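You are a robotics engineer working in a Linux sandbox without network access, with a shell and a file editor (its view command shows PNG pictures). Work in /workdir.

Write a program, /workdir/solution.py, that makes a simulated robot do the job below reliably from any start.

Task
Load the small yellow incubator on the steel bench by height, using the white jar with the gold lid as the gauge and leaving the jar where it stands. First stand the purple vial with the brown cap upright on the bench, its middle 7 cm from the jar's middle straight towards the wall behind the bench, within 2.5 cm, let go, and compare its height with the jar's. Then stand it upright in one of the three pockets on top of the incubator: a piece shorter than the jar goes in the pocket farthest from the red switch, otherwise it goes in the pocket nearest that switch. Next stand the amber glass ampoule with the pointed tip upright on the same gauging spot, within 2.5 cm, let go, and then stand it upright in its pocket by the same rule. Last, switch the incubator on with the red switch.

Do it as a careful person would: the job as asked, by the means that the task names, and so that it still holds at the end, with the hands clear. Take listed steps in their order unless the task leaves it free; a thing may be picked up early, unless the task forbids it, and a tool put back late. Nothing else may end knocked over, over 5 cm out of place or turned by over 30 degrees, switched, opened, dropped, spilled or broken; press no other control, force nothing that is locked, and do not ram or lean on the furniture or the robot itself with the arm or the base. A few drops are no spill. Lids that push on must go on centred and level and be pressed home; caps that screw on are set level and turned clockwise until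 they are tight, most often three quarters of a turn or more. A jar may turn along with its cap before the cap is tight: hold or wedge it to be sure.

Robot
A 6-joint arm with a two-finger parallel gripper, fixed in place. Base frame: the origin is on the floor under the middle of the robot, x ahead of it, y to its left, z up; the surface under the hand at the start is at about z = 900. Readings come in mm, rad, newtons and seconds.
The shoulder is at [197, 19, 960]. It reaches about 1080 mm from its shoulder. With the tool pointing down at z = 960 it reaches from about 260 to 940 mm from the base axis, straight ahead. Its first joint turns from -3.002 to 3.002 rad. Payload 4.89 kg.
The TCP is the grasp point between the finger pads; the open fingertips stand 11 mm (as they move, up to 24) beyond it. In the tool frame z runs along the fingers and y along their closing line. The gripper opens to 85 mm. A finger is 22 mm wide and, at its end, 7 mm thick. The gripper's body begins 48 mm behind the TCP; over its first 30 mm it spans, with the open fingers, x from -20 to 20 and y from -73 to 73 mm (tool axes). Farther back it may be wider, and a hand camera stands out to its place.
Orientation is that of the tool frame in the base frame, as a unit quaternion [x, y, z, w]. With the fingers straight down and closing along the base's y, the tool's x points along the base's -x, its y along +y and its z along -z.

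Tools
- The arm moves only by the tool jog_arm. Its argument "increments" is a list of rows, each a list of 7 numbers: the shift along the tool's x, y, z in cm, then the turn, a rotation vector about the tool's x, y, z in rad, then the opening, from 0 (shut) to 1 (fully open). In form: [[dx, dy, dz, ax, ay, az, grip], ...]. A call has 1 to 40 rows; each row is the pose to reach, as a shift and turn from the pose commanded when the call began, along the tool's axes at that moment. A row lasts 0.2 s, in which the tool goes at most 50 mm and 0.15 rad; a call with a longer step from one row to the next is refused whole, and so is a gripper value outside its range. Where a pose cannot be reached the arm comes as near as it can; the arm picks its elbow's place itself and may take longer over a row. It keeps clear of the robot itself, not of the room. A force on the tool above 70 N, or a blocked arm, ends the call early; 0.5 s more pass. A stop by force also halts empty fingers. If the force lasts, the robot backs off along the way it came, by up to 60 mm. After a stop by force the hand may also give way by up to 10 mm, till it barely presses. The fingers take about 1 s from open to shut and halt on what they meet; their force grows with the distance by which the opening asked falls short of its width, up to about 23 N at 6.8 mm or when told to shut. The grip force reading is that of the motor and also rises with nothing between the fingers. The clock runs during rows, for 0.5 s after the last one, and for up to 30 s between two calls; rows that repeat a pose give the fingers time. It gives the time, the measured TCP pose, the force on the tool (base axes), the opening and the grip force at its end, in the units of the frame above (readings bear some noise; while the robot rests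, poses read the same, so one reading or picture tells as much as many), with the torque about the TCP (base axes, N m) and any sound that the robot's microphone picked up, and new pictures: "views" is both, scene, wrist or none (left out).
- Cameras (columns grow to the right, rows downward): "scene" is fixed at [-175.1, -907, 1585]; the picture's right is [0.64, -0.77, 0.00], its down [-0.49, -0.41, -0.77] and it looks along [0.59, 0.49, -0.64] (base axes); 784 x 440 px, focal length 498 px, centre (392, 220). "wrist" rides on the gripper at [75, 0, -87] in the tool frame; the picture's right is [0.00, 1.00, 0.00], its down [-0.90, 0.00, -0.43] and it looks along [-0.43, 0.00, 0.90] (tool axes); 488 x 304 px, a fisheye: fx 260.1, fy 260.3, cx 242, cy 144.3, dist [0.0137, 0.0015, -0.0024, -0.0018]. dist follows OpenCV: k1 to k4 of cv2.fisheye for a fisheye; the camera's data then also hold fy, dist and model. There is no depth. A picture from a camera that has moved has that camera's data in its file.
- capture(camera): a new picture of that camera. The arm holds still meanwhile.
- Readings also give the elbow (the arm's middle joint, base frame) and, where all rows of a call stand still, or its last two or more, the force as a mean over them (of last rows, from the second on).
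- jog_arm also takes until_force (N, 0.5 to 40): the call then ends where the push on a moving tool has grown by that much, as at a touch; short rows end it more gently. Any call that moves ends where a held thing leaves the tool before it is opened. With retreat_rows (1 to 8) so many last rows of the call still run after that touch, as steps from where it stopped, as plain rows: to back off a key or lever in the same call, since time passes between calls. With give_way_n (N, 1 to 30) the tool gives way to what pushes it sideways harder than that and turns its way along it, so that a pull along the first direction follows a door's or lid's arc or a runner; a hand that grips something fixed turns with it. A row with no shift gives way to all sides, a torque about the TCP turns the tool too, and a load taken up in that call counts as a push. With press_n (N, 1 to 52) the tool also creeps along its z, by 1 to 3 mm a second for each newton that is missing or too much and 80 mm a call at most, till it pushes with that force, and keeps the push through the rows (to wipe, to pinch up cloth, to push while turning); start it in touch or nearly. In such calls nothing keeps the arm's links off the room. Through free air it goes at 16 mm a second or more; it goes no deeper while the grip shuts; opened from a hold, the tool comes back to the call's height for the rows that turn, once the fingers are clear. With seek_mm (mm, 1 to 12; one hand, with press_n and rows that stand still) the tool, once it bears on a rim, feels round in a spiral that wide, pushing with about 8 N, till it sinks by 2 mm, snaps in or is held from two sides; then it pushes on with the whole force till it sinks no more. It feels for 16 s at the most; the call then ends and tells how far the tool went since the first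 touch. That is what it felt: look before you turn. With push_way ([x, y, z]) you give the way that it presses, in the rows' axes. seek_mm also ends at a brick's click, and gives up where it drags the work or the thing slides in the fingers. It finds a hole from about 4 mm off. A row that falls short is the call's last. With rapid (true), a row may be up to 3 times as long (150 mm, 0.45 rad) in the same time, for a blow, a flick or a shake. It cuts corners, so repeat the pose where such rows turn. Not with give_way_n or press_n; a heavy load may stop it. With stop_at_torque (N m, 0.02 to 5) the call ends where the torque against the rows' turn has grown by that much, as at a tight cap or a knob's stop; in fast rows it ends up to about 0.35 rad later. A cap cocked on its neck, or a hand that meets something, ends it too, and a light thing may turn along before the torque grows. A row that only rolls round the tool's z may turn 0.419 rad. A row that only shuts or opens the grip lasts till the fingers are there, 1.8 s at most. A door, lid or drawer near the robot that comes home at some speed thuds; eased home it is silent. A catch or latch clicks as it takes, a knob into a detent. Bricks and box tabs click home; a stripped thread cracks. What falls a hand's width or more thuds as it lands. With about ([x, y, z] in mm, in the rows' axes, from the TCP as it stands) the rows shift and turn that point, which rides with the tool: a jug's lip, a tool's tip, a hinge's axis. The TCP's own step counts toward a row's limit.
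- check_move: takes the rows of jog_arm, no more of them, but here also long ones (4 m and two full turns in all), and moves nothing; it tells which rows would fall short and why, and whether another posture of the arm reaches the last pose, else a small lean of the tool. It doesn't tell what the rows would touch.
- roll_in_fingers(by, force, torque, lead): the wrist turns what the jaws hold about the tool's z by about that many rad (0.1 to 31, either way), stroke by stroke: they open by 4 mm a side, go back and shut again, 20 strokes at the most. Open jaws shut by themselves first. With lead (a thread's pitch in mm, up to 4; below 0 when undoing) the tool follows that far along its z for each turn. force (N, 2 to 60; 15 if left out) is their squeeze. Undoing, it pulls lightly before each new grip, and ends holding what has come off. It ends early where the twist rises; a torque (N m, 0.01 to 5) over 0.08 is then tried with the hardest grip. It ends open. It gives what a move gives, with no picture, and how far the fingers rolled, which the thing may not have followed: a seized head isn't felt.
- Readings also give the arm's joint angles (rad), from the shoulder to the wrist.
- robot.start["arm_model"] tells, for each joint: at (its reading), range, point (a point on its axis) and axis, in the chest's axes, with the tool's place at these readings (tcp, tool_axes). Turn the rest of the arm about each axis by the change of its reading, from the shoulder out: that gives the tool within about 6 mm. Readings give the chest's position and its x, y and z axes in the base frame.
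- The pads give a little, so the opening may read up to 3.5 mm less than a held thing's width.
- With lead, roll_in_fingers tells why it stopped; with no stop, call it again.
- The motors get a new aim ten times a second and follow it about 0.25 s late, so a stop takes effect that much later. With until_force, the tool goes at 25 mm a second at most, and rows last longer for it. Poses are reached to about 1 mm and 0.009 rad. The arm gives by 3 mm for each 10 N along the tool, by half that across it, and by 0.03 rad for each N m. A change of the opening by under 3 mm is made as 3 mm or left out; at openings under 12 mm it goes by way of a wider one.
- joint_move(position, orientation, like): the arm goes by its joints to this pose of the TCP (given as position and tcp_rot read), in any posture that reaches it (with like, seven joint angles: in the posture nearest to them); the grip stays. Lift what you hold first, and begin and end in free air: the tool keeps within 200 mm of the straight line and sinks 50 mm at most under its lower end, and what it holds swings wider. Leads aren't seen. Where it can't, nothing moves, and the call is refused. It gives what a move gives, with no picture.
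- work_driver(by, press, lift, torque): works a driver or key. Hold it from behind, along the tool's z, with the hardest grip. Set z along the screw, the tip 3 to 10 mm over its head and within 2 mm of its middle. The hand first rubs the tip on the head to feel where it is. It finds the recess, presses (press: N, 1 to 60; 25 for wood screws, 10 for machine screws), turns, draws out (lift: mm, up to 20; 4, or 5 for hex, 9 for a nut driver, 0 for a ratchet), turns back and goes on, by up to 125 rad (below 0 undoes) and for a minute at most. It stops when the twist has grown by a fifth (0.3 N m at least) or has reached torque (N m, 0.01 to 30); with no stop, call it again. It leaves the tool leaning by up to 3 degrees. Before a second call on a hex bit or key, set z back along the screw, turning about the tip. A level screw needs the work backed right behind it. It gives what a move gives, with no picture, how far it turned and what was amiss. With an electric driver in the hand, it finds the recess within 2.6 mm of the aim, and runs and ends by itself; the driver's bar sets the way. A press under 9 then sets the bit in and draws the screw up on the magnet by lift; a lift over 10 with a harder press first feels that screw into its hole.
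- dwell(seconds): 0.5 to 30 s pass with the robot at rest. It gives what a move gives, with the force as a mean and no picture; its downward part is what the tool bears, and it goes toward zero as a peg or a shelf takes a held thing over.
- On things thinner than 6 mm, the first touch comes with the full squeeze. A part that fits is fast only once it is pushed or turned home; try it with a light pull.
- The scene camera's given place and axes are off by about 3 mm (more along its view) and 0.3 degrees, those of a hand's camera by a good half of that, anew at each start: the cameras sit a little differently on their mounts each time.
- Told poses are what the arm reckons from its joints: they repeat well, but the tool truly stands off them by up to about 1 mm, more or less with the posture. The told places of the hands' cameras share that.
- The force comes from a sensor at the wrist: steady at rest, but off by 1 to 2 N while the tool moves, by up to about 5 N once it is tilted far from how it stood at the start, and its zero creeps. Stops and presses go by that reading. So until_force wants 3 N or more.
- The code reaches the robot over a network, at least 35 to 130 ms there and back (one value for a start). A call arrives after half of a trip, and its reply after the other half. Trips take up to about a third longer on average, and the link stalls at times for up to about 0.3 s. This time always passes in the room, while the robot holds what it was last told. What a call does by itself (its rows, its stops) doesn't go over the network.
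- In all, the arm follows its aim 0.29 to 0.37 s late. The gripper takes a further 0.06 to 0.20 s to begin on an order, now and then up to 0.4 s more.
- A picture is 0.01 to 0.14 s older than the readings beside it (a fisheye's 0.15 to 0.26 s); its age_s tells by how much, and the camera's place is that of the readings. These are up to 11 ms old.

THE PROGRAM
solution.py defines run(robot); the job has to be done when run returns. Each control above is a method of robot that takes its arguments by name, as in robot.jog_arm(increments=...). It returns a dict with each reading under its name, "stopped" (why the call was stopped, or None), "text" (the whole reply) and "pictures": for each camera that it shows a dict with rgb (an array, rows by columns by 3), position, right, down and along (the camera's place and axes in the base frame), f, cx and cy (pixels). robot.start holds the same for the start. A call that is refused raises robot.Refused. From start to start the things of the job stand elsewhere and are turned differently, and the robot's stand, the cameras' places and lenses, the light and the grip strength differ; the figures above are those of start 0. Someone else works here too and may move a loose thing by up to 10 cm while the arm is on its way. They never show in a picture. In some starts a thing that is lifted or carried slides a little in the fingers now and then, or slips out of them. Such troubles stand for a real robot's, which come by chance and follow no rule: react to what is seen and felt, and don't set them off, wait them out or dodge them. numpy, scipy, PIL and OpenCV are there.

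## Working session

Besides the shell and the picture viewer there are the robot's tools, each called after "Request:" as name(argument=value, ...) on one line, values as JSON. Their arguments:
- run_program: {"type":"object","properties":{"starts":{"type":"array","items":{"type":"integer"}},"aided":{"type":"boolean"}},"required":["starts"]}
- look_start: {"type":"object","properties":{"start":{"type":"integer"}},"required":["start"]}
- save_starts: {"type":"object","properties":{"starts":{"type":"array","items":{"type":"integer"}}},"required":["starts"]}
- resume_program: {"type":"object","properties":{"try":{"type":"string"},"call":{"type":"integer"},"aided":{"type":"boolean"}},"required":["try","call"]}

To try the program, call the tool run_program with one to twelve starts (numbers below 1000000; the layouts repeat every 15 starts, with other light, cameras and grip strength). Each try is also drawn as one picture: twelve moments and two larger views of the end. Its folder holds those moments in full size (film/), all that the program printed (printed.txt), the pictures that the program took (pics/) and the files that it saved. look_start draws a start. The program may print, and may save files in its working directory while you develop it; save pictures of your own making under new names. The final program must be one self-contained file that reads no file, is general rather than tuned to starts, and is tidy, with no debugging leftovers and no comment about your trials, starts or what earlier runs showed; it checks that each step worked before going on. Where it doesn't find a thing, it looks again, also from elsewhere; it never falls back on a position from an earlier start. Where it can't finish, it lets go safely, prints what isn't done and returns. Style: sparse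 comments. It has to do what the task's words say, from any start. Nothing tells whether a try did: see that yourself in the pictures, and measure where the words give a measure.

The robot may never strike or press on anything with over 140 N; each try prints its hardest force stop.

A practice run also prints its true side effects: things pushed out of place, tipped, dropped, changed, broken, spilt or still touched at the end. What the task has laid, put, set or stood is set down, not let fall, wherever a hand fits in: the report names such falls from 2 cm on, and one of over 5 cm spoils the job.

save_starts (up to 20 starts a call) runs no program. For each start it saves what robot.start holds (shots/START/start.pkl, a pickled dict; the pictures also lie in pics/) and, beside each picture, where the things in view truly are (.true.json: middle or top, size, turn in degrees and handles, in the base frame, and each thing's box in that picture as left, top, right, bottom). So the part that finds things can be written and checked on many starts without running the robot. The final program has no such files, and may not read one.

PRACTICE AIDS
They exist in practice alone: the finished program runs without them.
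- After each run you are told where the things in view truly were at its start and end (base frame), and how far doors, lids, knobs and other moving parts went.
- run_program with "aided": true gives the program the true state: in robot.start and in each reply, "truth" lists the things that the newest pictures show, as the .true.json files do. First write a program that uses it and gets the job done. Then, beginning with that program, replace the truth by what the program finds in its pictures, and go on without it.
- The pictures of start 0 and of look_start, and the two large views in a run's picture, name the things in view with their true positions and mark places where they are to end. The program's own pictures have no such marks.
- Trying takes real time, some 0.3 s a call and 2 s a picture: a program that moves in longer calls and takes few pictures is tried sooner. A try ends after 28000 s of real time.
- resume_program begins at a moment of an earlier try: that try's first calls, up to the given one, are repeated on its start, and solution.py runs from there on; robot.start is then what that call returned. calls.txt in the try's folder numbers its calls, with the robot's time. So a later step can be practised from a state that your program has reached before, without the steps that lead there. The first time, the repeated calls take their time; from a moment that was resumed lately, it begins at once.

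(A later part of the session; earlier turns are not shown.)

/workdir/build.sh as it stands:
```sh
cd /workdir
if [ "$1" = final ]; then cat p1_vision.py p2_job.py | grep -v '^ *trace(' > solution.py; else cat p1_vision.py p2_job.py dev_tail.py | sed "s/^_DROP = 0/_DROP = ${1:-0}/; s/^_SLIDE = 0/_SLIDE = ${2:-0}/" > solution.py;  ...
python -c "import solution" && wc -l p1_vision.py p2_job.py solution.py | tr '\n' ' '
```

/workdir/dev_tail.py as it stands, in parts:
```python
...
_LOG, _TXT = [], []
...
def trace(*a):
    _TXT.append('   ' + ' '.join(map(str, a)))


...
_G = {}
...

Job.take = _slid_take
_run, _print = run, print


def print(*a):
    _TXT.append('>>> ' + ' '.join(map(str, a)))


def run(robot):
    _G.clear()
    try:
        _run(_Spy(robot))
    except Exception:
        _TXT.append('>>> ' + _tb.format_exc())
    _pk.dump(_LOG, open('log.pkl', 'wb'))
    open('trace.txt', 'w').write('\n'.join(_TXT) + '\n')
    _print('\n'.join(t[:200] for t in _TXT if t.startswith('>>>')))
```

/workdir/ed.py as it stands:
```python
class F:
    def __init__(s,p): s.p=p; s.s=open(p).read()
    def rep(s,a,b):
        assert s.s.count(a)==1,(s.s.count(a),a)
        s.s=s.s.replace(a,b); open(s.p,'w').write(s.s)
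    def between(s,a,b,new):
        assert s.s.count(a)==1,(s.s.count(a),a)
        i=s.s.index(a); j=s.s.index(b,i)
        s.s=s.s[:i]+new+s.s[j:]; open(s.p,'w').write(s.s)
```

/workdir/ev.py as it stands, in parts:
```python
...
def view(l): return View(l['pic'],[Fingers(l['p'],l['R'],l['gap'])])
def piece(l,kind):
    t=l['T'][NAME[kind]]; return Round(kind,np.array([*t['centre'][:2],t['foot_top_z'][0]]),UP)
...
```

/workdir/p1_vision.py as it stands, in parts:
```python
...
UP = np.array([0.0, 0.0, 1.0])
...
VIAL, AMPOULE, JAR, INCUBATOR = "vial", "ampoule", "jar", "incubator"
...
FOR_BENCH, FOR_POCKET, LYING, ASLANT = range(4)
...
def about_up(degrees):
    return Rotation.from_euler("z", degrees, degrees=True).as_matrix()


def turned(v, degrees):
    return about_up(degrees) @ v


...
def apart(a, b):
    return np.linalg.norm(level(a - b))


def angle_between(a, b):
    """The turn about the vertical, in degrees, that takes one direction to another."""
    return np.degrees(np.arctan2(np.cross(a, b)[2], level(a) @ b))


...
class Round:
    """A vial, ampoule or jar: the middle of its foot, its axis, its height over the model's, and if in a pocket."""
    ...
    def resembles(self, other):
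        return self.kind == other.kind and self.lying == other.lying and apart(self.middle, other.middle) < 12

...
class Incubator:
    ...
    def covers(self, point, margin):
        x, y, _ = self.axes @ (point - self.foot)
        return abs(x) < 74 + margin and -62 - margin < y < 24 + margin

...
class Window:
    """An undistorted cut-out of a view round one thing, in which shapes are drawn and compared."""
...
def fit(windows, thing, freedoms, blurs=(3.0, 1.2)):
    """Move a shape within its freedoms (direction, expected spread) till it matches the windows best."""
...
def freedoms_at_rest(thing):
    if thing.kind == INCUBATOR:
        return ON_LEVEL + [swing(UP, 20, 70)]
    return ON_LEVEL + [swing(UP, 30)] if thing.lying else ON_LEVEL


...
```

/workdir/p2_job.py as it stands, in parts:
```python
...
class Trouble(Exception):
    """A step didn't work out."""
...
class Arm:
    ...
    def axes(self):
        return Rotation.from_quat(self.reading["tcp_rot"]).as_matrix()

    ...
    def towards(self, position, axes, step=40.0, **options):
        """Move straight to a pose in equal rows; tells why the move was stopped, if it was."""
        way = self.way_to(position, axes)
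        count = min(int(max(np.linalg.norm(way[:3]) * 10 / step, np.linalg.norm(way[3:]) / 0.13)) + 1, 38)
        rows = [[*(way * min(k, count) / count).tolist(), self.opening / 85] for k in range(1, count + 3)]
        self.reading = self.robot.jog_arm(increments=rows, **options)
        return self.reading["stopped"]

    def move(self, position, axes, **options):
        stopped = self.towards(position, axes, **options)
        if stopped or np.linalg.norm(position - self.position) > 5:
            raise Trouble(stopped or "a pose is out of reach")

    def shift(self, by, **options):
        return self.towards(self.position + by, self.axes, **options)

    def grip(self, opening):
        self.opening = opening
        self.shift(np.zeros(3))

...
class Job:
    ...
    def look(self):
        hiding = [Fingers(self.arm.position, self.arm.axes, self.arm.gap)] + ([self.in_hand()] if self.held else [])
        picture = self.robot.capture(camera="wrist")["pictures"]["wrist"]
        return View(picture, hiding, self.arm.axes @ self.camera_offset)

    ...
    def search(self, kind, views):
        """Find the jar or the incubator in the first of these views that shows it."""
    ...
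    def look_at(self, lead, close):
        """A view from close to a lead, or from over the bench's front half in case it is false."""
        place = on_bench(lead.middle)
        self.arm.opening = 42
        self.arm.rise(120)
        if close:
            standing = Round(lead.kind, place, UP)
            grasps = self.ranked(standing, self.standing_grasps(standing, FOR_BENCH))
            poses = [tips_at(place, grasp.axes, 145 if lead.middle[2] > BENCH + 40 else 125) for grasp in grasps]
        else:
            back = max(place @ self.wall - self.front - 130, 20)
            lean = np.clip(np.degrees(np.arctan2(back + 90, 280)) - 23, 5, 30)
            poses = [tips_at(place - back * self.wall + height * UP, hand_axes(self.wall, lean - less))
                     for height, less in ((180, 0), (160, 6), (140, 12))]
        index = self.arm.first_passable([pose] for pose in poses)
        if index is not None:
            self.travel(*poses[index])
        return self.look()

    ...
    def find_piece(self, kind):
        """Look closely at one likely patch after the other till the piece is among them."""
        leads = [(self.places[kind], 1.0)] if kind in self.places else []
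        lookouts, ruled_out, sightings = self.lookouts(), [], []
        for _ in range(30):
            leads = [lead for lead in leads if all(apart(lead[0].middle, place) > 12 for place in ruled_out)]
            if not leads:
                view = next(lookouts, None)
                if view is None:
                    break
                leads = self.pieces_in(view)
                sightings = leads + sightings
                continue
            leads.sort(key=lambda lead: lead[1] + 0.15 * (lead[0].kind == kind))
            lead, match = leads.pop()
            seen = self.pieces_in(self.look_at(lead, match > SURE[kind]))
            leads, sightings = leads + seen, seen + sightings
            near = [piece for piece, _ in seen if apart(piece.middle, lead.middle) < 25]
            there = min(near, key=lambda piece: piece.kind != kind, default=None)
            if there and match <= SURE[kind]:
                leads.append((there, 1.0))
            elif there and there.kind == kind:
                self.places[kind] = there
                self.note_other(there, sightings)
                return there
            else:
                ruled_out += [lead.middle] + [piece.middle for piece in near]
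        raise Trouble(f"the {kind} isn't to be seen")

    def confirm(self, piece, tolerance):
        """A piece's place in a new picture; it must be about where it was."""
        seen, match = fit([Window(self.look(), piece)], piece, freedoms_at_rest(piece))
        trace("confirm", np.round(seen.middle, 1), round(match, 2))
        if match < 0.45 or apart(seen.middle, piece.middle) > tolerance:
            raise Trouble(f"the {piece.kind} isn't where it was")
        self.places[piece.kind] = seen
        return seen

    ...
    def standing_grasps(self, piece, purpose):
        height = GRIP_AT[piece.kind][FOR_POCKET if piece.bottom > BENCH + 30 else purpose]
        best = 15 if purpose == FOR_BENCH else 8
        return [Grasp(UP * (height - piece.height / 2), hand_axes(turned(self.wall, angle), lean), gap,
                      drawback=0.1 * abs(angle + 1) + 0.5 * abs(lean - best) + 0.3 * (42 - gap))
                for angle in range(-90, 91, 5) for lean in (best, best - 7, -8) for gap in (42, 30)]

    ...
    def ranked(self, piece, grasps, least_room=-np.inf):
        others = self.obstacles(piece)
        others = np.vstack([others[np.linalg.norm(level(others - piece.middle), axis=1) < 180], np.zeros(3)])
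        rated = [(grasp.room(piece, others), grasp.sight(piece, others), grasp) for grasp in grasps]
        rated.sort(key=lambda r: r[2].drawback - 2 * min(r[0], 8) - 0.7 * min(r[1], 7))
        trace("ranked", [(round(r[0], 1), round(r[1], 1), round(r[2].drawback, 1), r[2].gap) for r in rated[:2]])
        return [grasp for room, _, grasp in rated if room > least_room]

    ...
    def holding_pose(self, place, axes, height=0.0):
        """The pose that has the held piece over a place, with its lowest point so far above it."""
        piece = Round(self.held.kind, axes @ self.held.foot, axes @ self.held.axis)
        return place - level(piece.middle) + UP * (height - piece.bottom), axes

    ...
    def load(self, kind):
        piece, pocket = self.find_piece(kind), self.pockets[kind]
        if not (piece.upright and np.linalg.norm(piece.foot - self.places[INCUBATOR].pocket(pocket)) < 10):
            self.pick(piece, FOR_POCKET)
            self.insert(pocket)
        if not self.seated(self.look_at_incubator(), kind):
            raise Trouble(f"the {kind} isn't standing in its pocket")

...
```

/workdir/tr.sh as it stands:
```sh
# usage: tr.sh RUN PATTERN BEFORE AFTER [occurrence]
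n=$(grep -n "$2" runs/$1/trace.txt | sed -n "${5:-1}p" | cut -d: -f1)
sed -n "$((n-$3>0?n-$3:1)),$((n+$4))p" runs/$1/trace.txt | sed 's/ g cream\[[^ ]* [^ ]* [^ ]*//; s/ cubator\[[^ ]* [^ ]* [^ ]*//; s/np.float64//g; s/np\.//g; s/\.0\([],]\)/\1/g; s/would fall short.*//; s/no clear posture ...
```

```bash
cd /workdir && python - <<'EOF'
from ed import F
g=F('p2_job.py')
g.rep('''        if close:
            standing = Round(lead.kind, place, UP)
            grasps = self.ranked(standing, self.standing_grasps(standing, FOR_BENCH))
''','''        if close or apart(place, self.places[JAR].foot) < 100:
            grasps = self.ranked(lead, self.standing_grasps(lead, FOR_BENCH))
''')
g.rep('''        for _ in range(30):
            leads = [lead for lead in leads if all(apart(lead[0].middle, place) > 12 for place in ruled_out)]
''','''        for _ in range(40):
            leads = [(lead, match) for lead, match in leads
                     if not any(lead.resembles(other) and match < theirs + 0.08 for other, theirs in ruled_out)]
''')
g.rep('''            near = [piece for piece, _ in seen if apart(piece.middle, lead.middle) < 25]
            there = min(near, key=lambda piece: piece.kind != kind, default=None)
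''','''            near = [(piece, 1.0) for piece, _ in seen if apart(piece.middle, lead.middle) < 25]
            there = min((piece for piece, _ in near), key=lambda piece: piece.kind != kind, default=None)
''')
g.rep('''                ruled_out += [lead.middle] + [piece.middle for piece in near]
''','''                ruled_out += near + [(lead, match)]
''')
g.rep('''        seen, match = fit([Window(self.look(), piece)], piece, freedoms_at_rest(piece))
        trace("confirm"''','''        view, jar = self.look(), self.places[JAR]
        if apart(jar.middle, view.eye) < apart(piece.middle, view.eye):
            view.hiding.append(jar)
        seen, match = fit([Window(view, piece)], piece, freedoms_at_rest(piece))
        trace("confirm"''')
d=F('dev_tail.py')
d.rep('''Job.take = _slid_take
''','''Job.take = _slid_take
_TOPPLE = 0
_set_down = Job.set_down


def _topple(self, place, axes):
    g = _G.setdefault('t', np.random.default_rng(int(self.robot.start['pictures']['scene']['rgb'].sum()) + 2))
    if not (_sys._getframe(1).f_code.co_name == 'gauge' and _G.setdefault('m', _TOPPLE) > 0 and g.random() < 0.7):
        return _set_down(self, place, axes)
    _G['m'] -= 1
    jar = self.places[JAR]
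    for _ in range(200):
        bearing, far, head = g.uniform(-100, 100), g.uniform(45, 75), g.uniform(-180, 180)
        at = jar.foot + turned(self.wall, bearing) * far
        lie = turned(self.wall, head)
        if min(apart(at + lie * k, jar.foot) for k in (-28, -14, 0, 14, 28)) > 41 and not self.places[INCUBATOR].covers(at, 45):
            break
    sign = 1 if abs(head) < 90 else -1
    R = about_up(angle_between(np.cross(axes[:, 1], UP), lie * sign)) @ axes
    R = Rotation.from_rotvec(np.cross(UP, lie) * np.radians(32)).as_matrix() @ R
    _TXT.append(f">>> toppling the {self.held.kind} at bearing {bearing:.0f}, {far:.0f} mm, heading {head:.0f}")
    self.arm.move(*self.holding_pose(place, axes, 70))
    goal = at - lie * 12
    self.arm.towards(*self.holding_pose(goal, R, 70))
    self.arm.towards(*self.holding_pose(goal, R, 3), step=3, until_force=4)
    self.arm.grip(45)
    self.arm.shift(UP * 50)
    self.arm.grip(0)
    raise Trouble("toppled")


Job.set_down = _topple
''')
b=F('build.sh')
b.rep('''_SLIDE = ${2:-0}/"''','''_SLIDE = ${2:-0}/; s/^_TOPPLE = 0/_TOPPLE = ${3:-0}/"''')
EOF
sh build.sh 0 0 2
```

```text
   477 p1_vision.py    727 p2_job.py   1349 solution.py   2553 total 
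```

Request:
run_program(starts=[49,50,51,52,53,58], aided=true)

```text
start 49: the program ran to its end; ended at 577 s after 382 calls; force stops 0; side effects: none; picture: runs/026_start49/film.png
truly, at the start (base frame, mm): spore test vial middle [326.0, -459.0, 924.0], turned 167.0 degrees; sterilizing bench top top [559.0, -262.0, 900.0], turned -135.0 degrees; test incubator left pocket top [477.0, -725.0, 945.0], turned -135.0 degrees; lifting ampoule middle [290.0, -516.0, 928.0], turned -13.0 degrees; test incubator right pocket top [429.0, -774.0, 945.0], turned -135.0 degrees; test incubator power switch middle [371.0, -738.0, 942.0], turned to -7.0 degrees (shut -7.0, open 7.0); lid of the jar of firming cream middle [141.0, -707.0, 948.0], turned 135.0 degrees; jar of firming cream middle [141.0, -707.0, 925.0], turned 135.0 degrees
truly, at the end (base frame, mm): spore test vial middle [476.0, -725.0, 969.0], turned 73.0 degrees; sterilizing bench top top [559.0, -262.0, 900.0], turned -135.0 degrees; test incubator left pocket top [477.0, -725.0, 945.0], turned -135.0 degrees; lifting ampoule middle [429.0, -776.0, 973.0], turned -36.0 degrees; test incubator right pocket top [429.0, -774.0, 945.0], turned -135.0 degrees; test incubator power switch middle [371.0, -739.0, 942.0], turned to 7.0 degrees (shut -7.0, open 7.0); lid of the jar of firming cream middle [137.0, -696.0, 948.0], turned 138.0 degrees; jar of firming cream middle [137.0, -696.0, 925.0], turned 138.0 degrees; test incubator middle [437.0, -734.0, 933.0], turned -135.0 degrees; steam sterilizer dip tube middle [587.0, -530.0, 1034.0], slid to -0.0 (shut 0.0, open 110.0); sterilizer feed cup middle [587.0, -530.0, 945.0], turned 135.0 degrees; water still start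 button middle [169.0, -944.0, 935.0], slid to -0.0 (shut 0.0, open 3.0); water still lid middle [266.0, -991.0, 1140.0], turned to -0.0 degrees (shut 0.0, open 100.0); steam sterilizer program dial middle [619.0, -336.0, 1050.0], turned to 0.0 degrees (shut 0.0, open 60.0); water still middle [265.0, -986.0, 1005.0], turned -135.0 degrees; steam sterilizer start button middle [627.0, -344.0, 960.0], slid to -0.0 (shut 0.0, open 3.0)
truly, parts that move: test incubator power switch turns from -7 (shut) to 7 (open) degrees: -7 at the start, -7 to 7 on the way, 7 at the end; steam sterilizer dip tube slides from 0 (shut) to 110 (open) mm: -0 at the start, -0 to -0 on the way, -0 at the end; sterilizing bench fourth stack top drawer slides from 0 (shut) to 359 (open) mm: 0 at the start, 0 to 0 on the way, 0 at the end; steam sterilizer program dial turns from 0 (shut) to 60 (open) degrees: 0 at the start, 0 to 0 on the way, 0 at the end; water still lid turns from 0 (shut) to 100 (open) degrees: -0 at the start, -0 to -0 on the way, -0 at the end; water still start button slides from 0 (shut) to 3 (open) mm: -0 at the start, -0 to -0 on the way, -0 at the end; steam sterilizer start button slides from 0 (shut) to 3 (open) mm: -0 at the start, -0 to -0 on the way, -0 at the end; steam sterilizer door bolt slides from 0 (shut) to 30 (open) mm: 0 at the start, 0 to 0 on the way, 0 at the end
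>>> toppling the vial at bearing 10, 62 mm, heading -134
>>> Setback: toppled
>>> toppling the vial at bearing -37, 59 mm, heading -116
>>> Setback: toppled
>>> Setback: a pose is out of reach
>>> The vial measures 48.1 mm, the jar 55.4 mm.
>>> Setback: stopped in row 5: the held thing left the tool
>>> The ampoule measures 55.7 mm, the jar 55.6 mm.
>>> Both pieces are loaded and it is on.

start 50: the program ran to its end; ended at 476 s after 307 calls; force stops 0; side effects: none; picture: runs/026_start50/film.png
truly, at the start (base frame, mm): spore test vial middle [250.0, -431.0, 924.0], turned 77.0 degrees; test incubator left pocket top [406.0, -655.0, 945.0], turned -135.0 degrees; lifting ampoule middle [159.0, -377.0, 928.0], turned 16.0 degrees; test incubator right pocket top [358.0, -703.0, 945.0], turned -135.0 degrees; test incubator power switch middle [300.0, -668.0, 942.0], turned to -7.0 degrees (shut -7.0, open 7.0); lid of the jar of firming cream middle [71.0, -636.0, 948.0], turned 135.0 degrees; jar of firming cream middle [71.0, -636.0, 925.0], turned 135.0 degrees
truly, at the end (base frame, mm): spore test vial middle [406.0, -655.0, 969.0], turned 119.0 degrees; sterilizing bench top top [488.0, -191.0, 900.0], turned -135.0 degrees; test incubator left pocket top [406.0, -655.0, 945.0], turned -135.0 degrees; lifting ampoule middle [358.0, -703.0, 973.0], turned -113.0 degrees; test incubator right pocket top [358.0, -703.0, 945.0], turned -135.0 degrees; test incubator power switch middle [300.0, -668.0, 942.0], turned to 7.0 degrees (shut -7.0, open 7.0); lid of the jar of firming cream middle [71.0, -636.0, 948.0], turned 135.0 degrees; jar of firming cream middle [71.0, -636.0, 925.0], turned 135.0 degrees; test incubator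 middle [366.0, -663.0, 933.0], turned -135.0 degrees; steam sterilizer dip tube middle [516.0, -460.0, 1034.0], slid to -0.0 (shut 0.0, open 110.0); sterilizer feed cup middle [516.0, -460.0, 945.0], turned 135.0 degrees; sterilizing bench fourth stack top drawer middle [196.0, -601.0, 744.0], slid to 0.0 (shut 0.0, open 359.0); water still start button middle [98.0, -873.0, 935.0], slid to -0.0 (shut 0.0, open 3.0); water still lid middle [196.0, -920.0, 1140.0], turned to -0.0 degrees (shut 0.0, open 100.0); water still middle [194.0, -916.0, 1005.0], turned -135.0 degrees; steam sterilizer start button middle [556.0, -273.0, 960.0], slid to -0.0 (shut 0.0, open 3.0)
truly, parts that move: test incubator power switch turns from -7 (shut) to 7 (open) degrees: -7 at the start, -7 to 7 on the way, 7 at the end; steam sterilizer dip tube slides from 0 (shut) to 110 (open) mm: -0 at the start, -0 to -0 on the way, -0 at the end; sterilizing bench fourth stack top drawer slides from 0 (shut) to 359 (open) mm: 0 at the start, 0 to 0 on the way, 0 at the end; steam sterilizer program dial turns from 0 (shut) to 60 (open) degrees: 0 at the start, 0 to 0 on the way, 0 at the end; water still lid turns from 0 (shut) to 100 (open) degrees: -0 at the start, -0 to -0 on the way, -0 at the end; water still start button slides from 0 (shut) to 3 (open) mm: -0 at the start, -0 to -0 on the way, -0 at the end; steam sterilizer start button slides from 0 (shut) to 3 (open) mm: -0 at the start, -0 to -0 on the way, -0 at the end; sterilizing bench third stack top drawer slides from 0 (shut) to 359 (open) mm: 0 at the start, 0 to 0 on the way, 0 at the end
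>>> toppling the vial at bearing 44, 68 mm, heading 92
>>> Setback: toppled
>>> The vial measures 48.2 mm, the jar 55.7 mm.
>>> toppling the ampoule at bearing -69, 63 mm, heading -133
>>> Setback: toppled
>>> The ampoule measures 56.3 mm, the jar 55.8 mm.
>>> Both pieces are loaded and it is on.

start 51: the program ran to its end; ended at 579 s after 377 calls; force stops 0; side effects: none; picture: runs/026_start51/film.png
truly, at the start (base frame, mm): spore test vial middle [389.0, -420.0, 924.0], turned 135.0 degrees; sterilizing bench top top [523.0, -297.0, 900.0], turned -135.0 degrees; test incubator left pocket top [441.0, -761.0, 945.0], turned -135.0 degrees; lifting ampoule middle [174.0, -498.0, 928.0], turned -81.0 degrees; test incubator right pocket top [393.0, -809.0, 945.0], turned -135.0 degrees; test incubator power switch middle [335.0, -774.0, 942.0], turned to -7.0 degrees (shut -7.0, open 7.0); steam sterilizer door bolt middle [652.0, -305.0, 1135.0], slid to 0.0 (shut 0.0, open 30.0); steam sterilizer program dial middle [584.0, -371.0, 1050.0], turned to 0.0 degrees (shut 0.0, open 60.0); steam sterilizer door middle [750.0, -238.0, 1051.0], turned to 0.0 degrees (shut 0.0, open 105.0); steam sterilizer start button middle [592.0, -379.0, 960.0], slid to -0.0 (shut 0.0, open 3.0); steam sterilizer dip tube middle [552.0, -566.0, 1034.0], slid to -0.0 (shut 0.0, open 110.0); steam sterilizer middle [789.0, -441.0, 1045.0], turned -135.0 degrees; sterilizer feed cup middle [552.0, -566.0, 945.0], turned 135.0 degrees
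truly, at the end (base frame, mm): spore test vial middle [441.0, -760.0, 969.0], turned 55.0 degrees; sterilizing bench top top [523.0, -297.0, 900.0], turned -135.0 degrees; test incubator left pocket top [441.0, -761.0, 945.0], turned -135.0 degrees; lifting ampoule middle [393.0, -809.0, 973.0], turned -109.0 degrees; test incubator right pocket top [393.0, -809.0, 945.0], turned -135.0 degrees; test incubator power switch middle [335.0, -774.0, 942.0], turned to 7.0 degrees (shut -7.0, open 7.0); lid of the jar of firming cream middle [99.0, -739.0, 948.0], turned 133.0 degrees; jar of firming cream middle [99.0, -739.0, 925.0], turned 133.0 degrees; test incubator middle [401.0, -769.0, 933.0], turned -135.0 degrees; steam sterilizer dip tube middle [552.0, -566.0, 1034.0], slid to -0.0 (shut 0.0, open 110.0); sterilizer feed cup middle [552.0, -566.0, 945.0], turned 135.0 degrees; water still start button middle [133.0, -979.0, 935.0], slid to -0.0 (shut 0.0, open 3.0); steam sterilizer program dial middle [584.0, -371.0, 1050.0], turned to 0.0 degrees (shut 0.0, open 60.0); water still lid middle [231.0, -1026.0, 1140.0], turned to -0.0 degrees (shut 0.0, open 100.0); water still middle [230.0, -1022.0, 1005.0], turned -135.0 degrees; steam sterilizer start button middle [592.0, -379.0, 960.0], slid to -0.0 (shut 0.0, open 3.0)
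truly, parts that move: test incubator power switch turns from -7 (shut) to 7 (open) degrees: -7 at the start, -7 to 7 on the way, 7 at the end; steam sterilizer door bolt slides from 0 (shut) to 30 (open) mm: 0 at the start, 0 to 0 on the way, 0 at the end; steam sterilizer program dial turns from 0 (shut) to 60 (open) degrees: 0 at the start, 0 to 0 on the way, 0 at the end; steam sterilizer door turns from 0 (shut) to 105 (open) degrees: 0 at the start, 0 to 0 on the way, 0 at the end; steam sterilizer start button slides from 0 (shut) to 3 (open) mm: -0 at the start, -0 to -0 on the way, -0 at the end; steam sterilizer dip tube slides from 0 (shut) to 110 (open) mm: -0 at the start, -0 to -0 on the way, -0 at the end; sterilizing bench fourth stack top drawer slides from 0 (shut) to 359 (open) mm: 0 at the start, 0 to 0 on the way, 0 at the end; water still lid turns from 0 (shut) to 100 (open) degrees: -0 at the start, -0 to -0 on the way, -0 at the end
>>> toppling the vial at bearing -46, 68 mm, heading -167
>>> Setback: toppled
>>> Setback: stopped in row 4: the held thing left the tool
>>> toppling the vial at bearing 43, 62 mm, heading 173
>>> Setback: toppled
>>> The vial measures 47.5 mm, the jar 55.1 mm.
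>>> The ampoule measures 55.5 mm, the jar 55.2 mm.
>>> Both pieces are loaded and it is on.

start 52: the program ran to its end; ended at 466 s after 327 calls; force stops 0; side effects: none; picture: runs/026_start52/film.png
truly, at the start (base frame, mm): spore test vial middle [319.0, -414.0, 924.0], turned 53.0 degrees; test incubator left pocket top [441.0, -690.0, 945.0], turned -135.0 degrees; lifting ampoule middle [435.0, -400.0, 928.0], turned -113.0 degrees; test incubator right pocket top [393.0, -738.0, 945.0], turned -135.0 degrees; test incubator power switch middle [335.0, -703.0, 942.0], turned to -7.0 degrees (shut -7.0, open 7.0); lid of the jar of firming cream middle [106.0, -672.0, 948.0], turned 135.0 degrees; jar of firming cream middle [106.0, -672.0, 925.0], turned 135.0 degrees; water still lid middle [231.0, -956.0, 1140.0], turned to -0.0 degrees (shut 0.0, open 100.0); test incubator middle [401.0, -698.0, 933.0], turned -135.0 degrees
truly, at the end (base frame, mm): spore test vial middle [441.0, -691.0, 969.0], turned -136.0 degrees; sterilizing bench top top [523.0, -226.0, 900.0], turned -135.0 degrees; test incubator left pocket top [441.0, -690.0, 945.0], turned -135.0 degrees; lifting ampoule middle [394.0, -740.0, 973.0], turned -139.0 degrees; test incubator right pocket top [393.0, -738.0, 945.0], turned -135.0 degrees; test incubator power switch middle [336.0, -704.0, 942.0], turned to 7.0 degrees (shut -7.0, open 7.0); lid of the jar of firming cream middle [91.0, -661.0, 948.0], turned 133.0 degrees; jar of firming cream middle [91.0, -661.0, 925.0], turned 133.0 degrees; test incubator middle [401.0, -698.0, 933.0], turned -135.0 degrees; steam sterilizer dip tube middle [552.0, -495.0, 1034.0], slid to -0.0 (shut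 0.0, open 110.0); sterilizer feed cup middle [552.0, -495.0, 945.0], turned 135.0 degrees; water still start button middle [133.0, -908.0, 935.0], slid to -0.0 (shut 0.0, open 3.0); water still lid middle [231.0, -956.0, 1140.0], turned to -0.0 degrees (shut 0.0, open 100.0); water still middle [230.0, -951.0, 1005.0], turned -135.0 degrees; steam sterilizer start button middle [592.0, -309.0, 960.0], slid to -0.0 (shut 0.0, open 3.0); test incubator cord middle [529.0, -853.0, 920.0]
truly, parts that move: test incubator power switch turns from -7 (shut) to 7 (open) degrees: -7 at the start, -7 to 7 on the way, 7 at the end; water still lid turns from 0 (shut) to 100 (open) degrees: -0 at the start, -0 to -0 on the way, -0 at the end; steam sterilizer dip tube slides from 0 (shut) to 110 (open) mm: -0 at the start, -0 to -0 on the way, -0 at the end; sterilizing bench fourth stack top drawer slides from 0 (shut) to 359 (open) mm: 0 at the start, 0 to 0 on the way, 0 at the end; steam sterilizer program dial turns from 0 (shut) to 60 (open) degrees: 0 at the start, 0 to 0 on the way, 0 at the end; water still start button slides from 0 (shut) to 3 (open) mm: -0 at the start, -0 to -0 on the way, -0 at the end; steam sterilizer start button slides from 0 (shut) to 3 (open) mm: -0 at the start, -0 to -0 on the way, -0 at the end; sterilizing bench third stack top drawer slides from 0 (shut) to 359 (open) mm: 0 at the start, 0 to 0 on the way, 0 at the end
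>>> toppling the vial at bearing 10, 49 mm, heading -66
>>> Setback: toppled
>>> Setback: stopped in row 7: the held thing left the tool
>>> toppling the vial at bearing -9, 64 mm, heading 62
>>> Setback: toppled
>>> The vial measures 47.6 mm, the jar 55.3 mm.
>>> The ampoule measures 55.4 mm, the jar 55.2 mm.
>>> Both pieces are loaded and it is on.

start 53: the program ran to its end; ended at 482 s after 334 calls; force stops 0; side effects: none; picture: runs/026_start53/film.png
truly, at the start (base frame, mm): spore test vial middle [328.0, -348.0, 924.0], turned 68.0 degrees; sterilizing bench top top [523.0, -156.0, 900.0], turned -135.0 degrees; test incubator left pocket top [441.0, -619.0, 945.0], turned -135.0 degrees; lifting ampoule middle [383.0, -192.0, 928.0], turned -43.0 degrees; test incubator right pocket top [393.0, -668.0, 945.0], turned -135.0 degrees; test incubator power switch middle [335.0, -632.0, 942.0], turned to -7.0 degrees (shut -7.0, open 7.0); lid of the jar of firming cream middle [106.0, -601.0, 948.0], turned 135.0 degrees; jar of firming cream middle [106.0, -601.0, 925.0], turned 135.0 degrees; test incubator middle [401.0, -628.0, 933.0], turned -135.0 degrees; steam sterilizer dip tube middle [552.0, -424.0, 1034.0], slid to -0.0 (shut 0.0, open 110.0)
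truly, at the end (base frame, mm): spore test vial middle [441.0, -619.0, 969.0], turned 81.0 degrees; sterilizing bench top top [523.0, -156.0, 900.0], turned -135.0 degrees; test incubator left pocket top [441.0, -619.0, 945.0], turned -135.0 degrees; lifting ampoule middle [393.0, -667.0, 973.0], turned -70.0 degrees; test incubator right pocket top [393.0, -668.0, 945.0], turned -135.0 degrees; test incubator power switch middle [336.0, -633.0, 942.0], turned to 7.0 degrees (shut -7.0, open 7.0); lid of the jar of firming cream middle [95.0, -602.0, 948.0], turned 129.0 degrees; jar of firming cream middle [95.0, -602.0, 925.0], turned 129.0 degrees; test incubator middle [401.0, -628.0, 933.0], turned -135.0 degrees; steam sterilizer dip tube middle [552.0, -424.0, 1034.0], slid to -0.0 (shut 0.0, open 110.0); sterilizer feed cup middle [552.0, -424.0, 945.0], turned 135.0 degrees; water still start button middle [133.0, -838.0, 935.0], slid to -0.0 (shut 0.0, open 3.0); water still lid middle [231.0, -885.0, 1140.0], turned to -0.0 degrees (shut 0.0, open 100.0); steam sterilizer program dial middle [584.0, -230.0, 1050.0], turned to 0.0 degrees (shut 0.0, open 60.0); water still middle [230.0, -880.0, 1005.0], turned -135.0 degrees; steam sterilizer start button middle [592.0, -238.0, 960.0], slid to -0.0 (shut 0.0, open 3.0)
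truly, parts that move: test incubator power switch turns from -7 (shut) to 7 (open) degrees: -7 at the start, -7 to 7 on the way, 7 at the end; steam sterilizer dip tube slides from 0 (shut) to 110 (open) mm: -0 at the start, -0 to -0 on the way, -0 at the end; sterilizing bench fourth stack top drawer slides from 0 (shut) to 359 (open) mm: 0 at the start, 0 to 0 on the way, 0 at the end; steam sterilizer program dial turns from 0 (shut) to 60 (open) degrees: 0 at the start, 0 to 0 on the way, 0 at the end; steam sterilizer start button slides from 0 (shut) to 3 (open) mm: -0 at the start, -0 to -0 on the way, -0 at the end; water still lid turns from 0 (shut) to 100 (open) degrees: -0 at the start, -0 to -0 on the way, -0 at the end; water still start button slides from 0 (shut) to 3 (open) mm: -0 at the start, -0 to -0 on the way, -0 at the end; steam sterilizer door bolt slides from 0 (shut) to 30 (open) mm: 0 at the start, 0 to 0 on the way, 0 at the end
>>> toppling the vial at bearing 9, 61 mm, heading 147
>>> Setback: toppled
>>> toppling the vial at bearing 61, 47 mm, heading -1
>>> Setback: toppled
>>> The vial measures 47.8 mm, the jar 55.3 mm.
>>> The ampoule measures 55.4 mm, the jar 55.4 mm.
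>>> Both pieces are loaded and it is on.

start 58: the program ran to its end; ended at 512 s after 345 calls; force stops 3, the hardest at 99 N; side effects: none; picture: runs/026_start58/film.png
truly, at the start (base frame, mm): spore test vial middle [347.0, -384.0, 924.0], turned -34.0 degrees; sterilizing bench top top [523.0, -226.0, 900.0], turned -135.0 degrees; test incubator left pocket top [441.0, -690.0, 945.0], turned -135.0 degrees; lifting ampoule middle [294.0, -591.0, 928.0], turned -151.0 degrees; test incubator right pocket top [393.0, -738.0, 945.0], turned -135.0 degrees; test incubator power switch middle [335.0, -703.0, 942.0], turned to -7.0 degrees (shut -7.0, open 7.0); steam sterilizer dip tube middle [552.0, -495.0, 1034.0], slid to -0.0 (shut 0.0, open 110.0); steam sterilizer program dial middle [584.0, -301.0, 1050.0], turned to 0.0 degrees (shut 0.0, open 60.0); sterilizer feed cup middle [552.0, -495.0, 945.0], turned 135.0 degrees; steam sterilizer start button middle [592.0, -309.0, 960.0], slid to -0.0 (shut 0.0, open 3.0); steam sterilizer door bolt middle [652.0, -235.0, 1135.0], slid to 0.0 (shut 0.0, open 30.0); test incubator middle [401.0, -698.0, 933.0], turned -135.0 degrees; lid of the jar of firming cream middle [106.0, -672.0, 948.0], turned 135.0 degrees; jar of firming cream middle [106.0, -672.0, 925.0], turned 135.0 degrees
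truly, at the end (base frame, mm): spore test vial middle [441.0, -689.0, 969.0], turned 39.0 degrees; sterilizing bench top top [523.0, -226.0, 900.0], turned -135.0 degrees; test incubator left pocket top [441.0, -690.0, 945.0], turned -135.0 degrees; lifting ampoule middle [394.0, -740.0, 973.0], turned -71.0 degrees; test incubator right pocket top [393.0, -738.0, 945.0], turned -135.0 degrees; test incubator power switch middle [335.0, -703.0, 942.0], turned to 7.0 degrees (shut -7.0, open 7.0); lid of the jar of firming cream middle [94.0, -661.0, 948.0], turned 133.0 degrees; jar of firming cream middle [94.0, -661.0, 925.0], turned 133.0 degrees; test incubator middle [401.0, -698.0, 933.0], turned -135.0 degrees; steam sterilizer dip tube middle [552.0, -495.0, 1034.0], slid to -0.0 (shut 0.0, open 110.0); sterilizer feed cup middle [552.0, -495.0, 945.0], turned 135.0 degrees; sterilizing bench fourth stack top drawer middle [232.0, -636.0, 744.0], slid to 0.0 (shut 0.0, open 359.0); water still start button middle [129.0, -907.0, 935.0], slid to -0.0 (shut 0.0, open 3.0); water still lid middle [227.0, -954.0, 1140.0], turned to -0.0 degrees (shut 0.0, open 100.0); water still middle [226.0, -949.0, 1005.0], turned -134.0 degrees; steam sterilizer start button middle [592.0, -309.0, 960.0], slid to -0.0 (shut 0.0, open 3.0)
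truly, parts that move: test incubator power switch turns from -7 (shut) to 7 (open) degrees: -7 at the start, -7 to 7 on the way, 7 at the end; steam sterilizer dip tube slides from 0 (shut) to 110 (open) mm: -0 at the start, -0 to -0 on the way, -0 at the end; steam sterilizer program dial turns from 0 (shut) to 60 (open) degrees: 0 at the start, 0 to 0 on the way, 0 at the end; steam sterilizer start button slides from 0 (shut) to 3 (open) mm: -0 at the start, -0 to -0 on the way, -0 at the end; steam sterilizer door bolt slides from 0 (shut) to 30 (open) mm: 0 at the start, 0 to 0 on the way, 0 at the end; sterilizing bench fourth stack top drawer slides from 0 (shut) to 359 (open) mm: 0 at the start, 0 to 0 on the way, 0 at the end; water still lid turns from 0 (shut) to 100 (open) degrees: -0 at the start, -0 to 0.1 on the way, -0 at the end; water still start button slides from 0 (shut) to 3 (open) mm: -0 at the start, -0 to -0 on the way, -0 at the end
>>> toppling the vial at bearing 16, 59 mm, heading 142
>>> Setback: toppled
>>> The vial measures 48.1 mm, the jar 55.6 mm.
>>> toppling the ampoule at bearing -19, 63 mm, heading -130
>>> Setback: toppled
>>> Setback: a pose is out of reach
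>>> Setback: stopped in row 3: the force on the tool passed its limit at 84 N (the readings are from after the stop)
>>> Setback: stopped in row 4: the force on the tool passed its limit at 99 N (the readings are from after the stop)
>>> Setback: stopped in row 4: the force on the tool passed its limit at 70 N (the readings are from after the stop)
>>> The ampoule measures 55.5 mm, the jar 55.4 mm.
>>> Both pieces are loaded and it is on.
```

```bash
cd /workdir && W=190 sh tr.sh 026_start58 "toppling the ampoule" 2 75 | grep -v "^c[0-9]* check"
```

```text
   sighting incubator [ 414. -705.  900.] 0.58
   pieces []
>>> toppling the ampoule at bearing -19, 63 mm, heading -130
c186 t277 gauge/_topple [143.9, -713.5, 1008.8] F[0.7, -0.6, -0.6] gap 16.0 40.9  
c187 t280 gauge/_topple [122.9, -726.3, 1004.1] F[0.6, -2.8, -1.2] gap 16.0 41.2  
c188 t285 gauge/_topple [123.6, -726.8, 951.1] F[1.2, -2.8, -0.6] gap 16.0 40.5 stopped in row 20: the force on the tool changed by as much as was asked; the commanded pose now lies on the r
c189 t287 gauge/_topple [123.6, -726.8, 951.2] F[1.3, -2.9, -0.4] gap 45.2 0.0  
c190 t288 gauge/_topple [123.4, -726.5, 1001.2] F[0.8, -2.6, -1.5] gap 45.6 0.1  
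c191 t290 gauge/_topple [123.4, -726.6, 1001.1] F[0.9, -2.4, -1.4] gap 0.0 33.2  
>>> Setback: toppled
c192 t292 recover [124.1, -726.4, 1046.2] F[0.8, -3.1, -1.5] gap 0.0 33.1  
   ranked [((6.6), (2.0), 3.9, 42), ((6.2), (2.2), 3.6, 42)]
c194 t296 gauge/find_piece/look_at/travel [121, -711.8, 1047.2] F[0.1, -0.6, -0.2] gap 42.4 0.1  
c195 pic70 gauge/find_piece/look_at st vial[441, -689, 969]/0 ampoule[98, -728, 908]/90
   pieces [('ampoule', [98, -730, 908], 0, 0.76)]
   ranked [((8.8), (11.2), 14.9, 42), ((7.6), (11.0), 14.4, 42)]
c197 t299 gauge/find_piece/look_at/travel [101.5, -749.2, 1046.3] F[-0.2, 0.3, -0.3] gap 42.4 0.0  
c198 pic71 gauge/find_piece/look_at st vial[441, -689, 969]/0 ampoule[98, -728, 908]/90
   pieces [('ampoule', [97, -729, 908], 0, 0.78)]
   ranked [((10.8), (17.1), 10.7, (82.0)), ((10.8), (17.1), 11.8, (69.0))]
c200 t302 gauge/pick/stand_up/_slid_take/take [99.1, -748, 976.9] F[-0.7, 0.6, -0.7] gap 82.4 0.0  
c201 pic72 gauge/pick/stand_up/_slid_take/take/confirm st vial[441, -689, 969]/0 ampoule[98, -728, 908]/90
   confirm [  97.1 -729.   908. ] 0.79
c202 t305 gauge/pick/stand_up/_slid_take/take [97, -733.3, 924.2] F[-0.7, 0.2, -0.4] gap 82.4 0.1  
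c203 pic73 gauge/pick/stand_up/_slid_take/take/confirm st vial[441, -689, 969]/0 ampoule[98, -728, 908]/90
   confirm [  97.  -728.7  908. ] 0.77
c204 t307 gauge/pick/stand_up/_slid_take/take [97, -733.4, 924.4] F[-0.9, -0.1, 0.4] gap 56.0 40.9  
c205 pic74 gauge/pick/stand_up/_slid_take/take/check_hold st vial[441, -689, 969]/0 ampoule[97, -728, 908]/90
   hold [-0.  -1.7 -0. ] 0.73
   leg [ 127. -810.  900.] 25 78.0
c206 t310 gauge/pick/stand_up/put_aside/carry [97.2, -733.3, 1002.5] F[-0.2, 0.1, -1] gap 56.0 40.8  
c207 pic75 gauge/pick/stand_up/put_aside/carry/check_hold st vial[441, -689, 969]/0 ampoule[97, -728, 986]/90
   hold [0.  0.3 0. ] 0.78
c208 t312 gauge/pick/stand_up/put_aside/carry [121.7, -810.3, 1008.6] F[-8, 1.9, -1.6] gap 56.0 40.7  
>>> Setback: a pose is out of reach
   leg [ 198. -666.  900.] 53 22.0
c209 t314 recover/put_aside/carry [119.6, -803.7, 1008.2] F[-3.8, 8.8, 8.3] gap 56.0 41.2 stopped in row 3: the force on the tool passed its limit at 84 N (the readings are from after the st
>>> Setback: stopped in row 3: the force on the tool passed its limit at 84 N (the readings are from after the stop)
   leg [ 209. -668.  900.] 58 22.0
c210 t316 recover/put_aside/carry [121, -808.2, 973.8] F[-1.3, 1.5, -3] gap 56.0 40.4 stopped in row 4: the force on the tool passed its limit at 99 N (the readings are from after the stop);
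>>> Setback: stopped in row 4: the force on the tool passed its limit at 99 N (the readings are from after the stop)
   leg [ 207. -670.  900.] 59 22.0
c211 t318 recover/put_aside/carry [121.2, -811, 957.4] F[-1.9, 1.3, 0.1] gap 56.0 41.1 stopped in row 4: the force on the tool passed its limit at 70 N (the readings are from after the stop)
>>> Setback: stopped in row 4: the force on the tool passed its limit at 70 N (the readings are from after the stop)
   leg [ 198. -667.  900.] 54 22.0
c212 t319 recover/put_aside/carry [121.2, -810.7, 951.2] F[-1.5, 0.9, -0.5] gap 56.0 40.8  
c213 pic76 recover/put_aside/carry/check_hold st vial[441, -689, 969]/0 ampoule[123, -808, 934]/94
   hold [-0.  -0.2 -0. ] 0.69
c214 t322 recover/put_aside/carry [197.1, -670.5, 948.8] F[-0.4, 0.1, -0.8] gap 56.0 40.5  
c215 pic77 recover/put_aside/carry/check_hold st vial[441, -689, 969]/0 ampoule[198, -667, 932]/94
   hold [-0.   0.1 -0. ] 0.78
   sighting jar [  93. -663.  900.] 0.86
   sighting incubator [ 408. -718.  900.] 0.52
   pieces []
   leg [ 274. -527.  900.] 69 22.0
c216 t327 recover/put_aside/carry [273.5, -530, 949.6] F[-0.3, -0.1, -0.7] gap 56.0 41.2  
c217 pic78 recover/put_aside/carry/check_hold st vial[441, -689, 969]/0 ampoule[274, -526, 933]/94
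   hold [ 0.  -0.4  0. ] 0.79
   pieces []
   leg [ 287. -503.  900.] 165 22.0
c218 t330 recover/put_aside/carry [286.7, -505.9, 949.2] F[-0.4, -0.9, -0.8] gap 56.0 41.2  
c219 pic79 recover/put_aside/carry/check_hold st vial[441, -689, 969]/0 ampoule[288, -502, 932]/94
   hold [0.  0.6 0. ] 0.79
   pieces []
c220 t334 recover/put_aside [289, -505.5, 957.2] F[-0.3, 0, -0.8] gap 56.0 40.6  
c221 t335 recover/put_aside [288.1, -506, 957.2] F[-0.2, 0.1, -0.4] gap 56.0 40.9  
c222 t336 recover/put_aside/_topple/set_down [288.9, -505.4, 942.6] F[-0.3, 0.1, -0.2] gap 56.0 41.1  
c223 pic80 recover/put_aside/_topple/set_down/check_hold st vial[441, -689, 969]/0 ampoule[287, -502, 926]/94
   hold [-0.  -0.2 -0. ] 0.81
c224 t339 recover/put_aside/_topple/set_down/touch_down [288.7, -505.9, 924.8] F[-0.2, 0, 0] gap 56.0 40.6 stopped in row 12: the force on the tool changed by as much as was asked; the comma
   touch [19.6 19.6 10.2]
c225 t341 recover/put_aside/_topple/set_down/let_go [288.7, -505.8, 924.8] F[0, 0.3, -0.2] gap 72.8 0.0  
c226 t343 recover/put_aside/_topple/set_down/let_go [292, -516.2, 984.1] F[-0.4, 0.4, -0.7] gap 72.8 0.1  
c227 t345 recover [292.4, -516.2, 1052.7] F[0, 0.5, -0.8] gap 72.8 0.1  
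   ranked [((156.5), (170.8), 0.1, 42), ((156.5), (170.8), 0.4, 42)]
c229 t347 gauge/find_piece/look_at/travel [259.8, -476.9, 1043.3] F[0.7, -1.1, -0.3] gap 42.0 0.0  
c230 pic81 gauge/find_piece/look_at st vial[441, -689, 969]/0 ampoule[287, -501, 908]/90
   pieces [('ampoule', [286, -503, 908], 0, 0.79), ('vial', [442, -690, 969], 1, 0.7)]
```

```bash
cd /workdir && cat > jarmoves.py <<'EOF'
import pickle,sys,numpy as np
for r in sys.argv[1:]:
    L=pickle.load(open(f'runs/{r}/log.pkl','rb')); last={}
    for i,e in enumerate(L):
        for t in e['truth']:
            n=t['name']
            if n in('spore test vial','lifting ampoule') or 'centre' not in t or 'lid of' in n: continue
            c=np.array(t['centre'],float)
            if n in last and np.linalg.norm(c-last[n][0])>1.9:
                print(r,n,np.round(c-last[n][0]),'between',last[n][1],'and',(i,e['call'],e['tag'][-45:]))
            last[n]=(c,(i,e['call'],e['tag'][-30:]))
EOF
python jarmoves.py 026_start49 026_start50 026_start51 026_start52 026_start53 026_start58
```

```text
026_start49 jar of firming cream [-3.  5.  0.] between (17, 40, 'gauge/carry/check_hold') and (18, 50, 'gauge/find_piece/look_at')
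026_start49 jar of firming cream [-1.  6.  0.] between (42, 114, 'gauge/carry/check_hold') and (43, 124, 'gauge/find_piece/look_at')
026_start51 jar of firming cream [1. 5. 0.] between (17, 40, 'gauge/carry/check_hold') and (18, 50, 'gauge/find_piece/look_at')
026_start51 jar of firming cream [-8. -2.  0.] between (58, 165, 'gauge/carry/check_hold') and (59, 175, 'gauge/find_piece/look_at')
026_start52 jar of firming cream [-12.   6.   0.] between (17, 40, 'gauge/carry/check_hold') and (18, 50, 'gauge/find_piece/look_at')
026_start52 jar of firming cream [-3.  5.  0.] between (47, 129, 'gauge/carry/check_hold') and (48, 139, 'gauge/find_piece/look_at')
026_start53 jar of firming cream [-7.  2.  0.] between (16, 38, 'gauge/carry/check_hold') and (17, 48, 'gauge/find_piece/look_at')
026_start53 jar of firming cream [-4. -3.  0.] between (48, 135, 'gauge/carry/check_hold') and (49, 145, 'gauge/find_piece/look_at')
026_start58 jar of firming cream [-10.   4.   0.] between (17, 40, 'gauge/carry/check_hold') and (18, 50, 'gauge/find_piece/look_at')
026_start58 jar of firming cream [-2.  7.  0.] between (69, 185, 'gauge/carry/check_hold') and (70, 195, 'gauge/find_piece/look_at')
026_start58 water still [-4.  2.  0.] between (75, 207, '_up/put_aside/carry/check_hold') and (76, 213, 'recover/put_aside/carry/check_hold')
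026_start58 water still lid [-3.  2.  0.] between (75, 207, '_up/put_aside/carry/check_hold') and (76, 213, 'recover/put_aside/carry/check_hold')
026_start58 water still start button [-4.  1.  0.] between (71, 198, 'gauge/find_piece/look_at') and (92, 269, 'gauge/pick/_slid_take/take/confirm')
```

```bash
cd /workdir && grep -h "edge" runs/026_start*/trace.txt | head -6; W=190 sh tr.sh 026_start49 "out of reach" 16 8 | grep -v "^c[0-9]* check"
python - <<'EOF'
import re,glob,numpy as np
wall=np.array([.7071,-.7071])
mx=[]
for f in sorted(glob.glob('runs/02[3-6]*/trace.txt')):
    t=open(f).read()
    m=re.search(r'sighting incubator \[\s*([-\d.]+)\s+([-\d.]+)\s+900.\] 0.[89]',t) or re.search(r'stays incubator \[\s*([-\d.]+)\s+([-\d.]+)',t)
    inc=np.array([float(m[1]),float(m[2])])@wall
    d=[np.array([float(a),float(b)])@wall-inc for a,b in re.findall(r'leg \[\s*([-\d.]+)\s+([-\d.]+)',t)]
    mx.append((f[5:-10],round(max(d))))
print(mx)
EOF
```

```text
   edge [ 0.705 -0.709  0.   ] -388
   edge [ 0.702 -0.712  0.   ] -394
   edge [ 0.706 -0.708  0.   ] -390
   edge [ 0.712 -0.703  0.   ] -388
   edge [ 0.706 -0.708  0.   ] -390
   edge [ 0.714 -0.7    0.   ] -390
   ranked [((12.7), (16.7), 10.7, (74.0)), ((8.2), (25.9), 10.9, 24)]
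c126 t203 gauge/pick/stand_up/_slid_take/take [156.9, -793.3, 1020.9] F[-1.2, -0.6, -0.1] gap 74.4 0.2  
c127 t204 gauge/pick/stand_up/_slid_take/take [154.2, -783.8, 979.8] F[-0.8, -0.9, -0.1] gap 74.4 0.1  
c128 pic44 gauge/pick/stand_up/_slid_take/take/confirm st vial[146, -765, 908]/87 ampoule[290, -516, 928]/0
   confirm [ 147.3 -764.8  908. ] 0.86
c129 t208 gauge/pick/stand_up/_slid_take/take [149.4, -769.6, 924.9] F[-1, -0.4, 0.1] gap 74.4 0.1  
c130 pic45 gauge/pick/stand_up/_slid_take/take/confirm st vial[146, -765, 908]/87 ampoule[290, -516, 928]/0
   confirm [ 147.8 -765.   908. ] 0.85
c131 t210 gauge/pick/stand_up/_slid_take/take [149.5, -769.6, 925.1] F[-0.8, -0.5, 0.9] gap 48.0 44.9  
c132 pic46 gauge/pick/stand_up/_slid_take/take/check_hold st vial[147, -765, 908]/87 ampoule[290, -516, 928]/0
   hold [0.  1.3 0. ] 0.84
   leg [ 168. -803.  900.] 27 78.0
c133 t213 gauge/pick/stand_up/put_aside/carry [148.7, -769.8, 1003.3] F[-1, -0.4, -0.3] gap 48.0 45.1  
c134 pic47 gauge/pick/stand_up/put_aside/carry/check_hold st vial[147, -765, 986]/87 ampoule[290, -516, 928]/0
   hold [ 0. -0.  0.] 0.78
c135 t215 gauge/pick/stand_up/put_aside/carry [165.3, -799.9, 1003] F[-0.7, -0.5, -0.1] gap 48.0 44.4  
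>>> Setback: a pose is out of reach
   leg [ 222. -772.  900.] 59 22.0
c136 t217 recover/put_aside/carry [165.7, -800, 948.1] F[-1, -0.4, 0.2] gap 48.0 44.3  
c137 pic48 recover/put_aside/carry/check_hold st vial[164, -795, 931]/87 ampoule[290, -516, 928]/0
   hold [0.  0.1 0. ] 0.77
c138 t219 recover/put_aside/carry [222.5, -777.6, 947.2] F[-1, -0.4, 0.1] gap 48.0 44.7  
c139 pic49 recover/put_aside/carry/check_hold st vial[220, -772, 930]/87 ampoule[290, -516, 928]/0
   hold [ 0.  -0.2  0. ] 0.75
   sighting jar [ 137. -694.  900.] 0.33
[('023_start102', 1119), ('023_start228', -114), ('023_start232', -66), ('023_start233', -127), ('023_start235', -126), ('023_start255', -121), ('023_start262', -126), ('023_start266', -122), ('023_start267', -127), ('023_start272', -82), ('024_start272', -124), ('025_start43', -153), ('025_start44', -129), ('025_start45', -124), ('025_start46', -131), ('025_start47', -124), ('025_start48', -61), ('026_start49', -130), ('026_start50', -129), ('026_start51', -124), ('026_start52', -122), ('026_start53', -127), ('026_start58', -122)]
```

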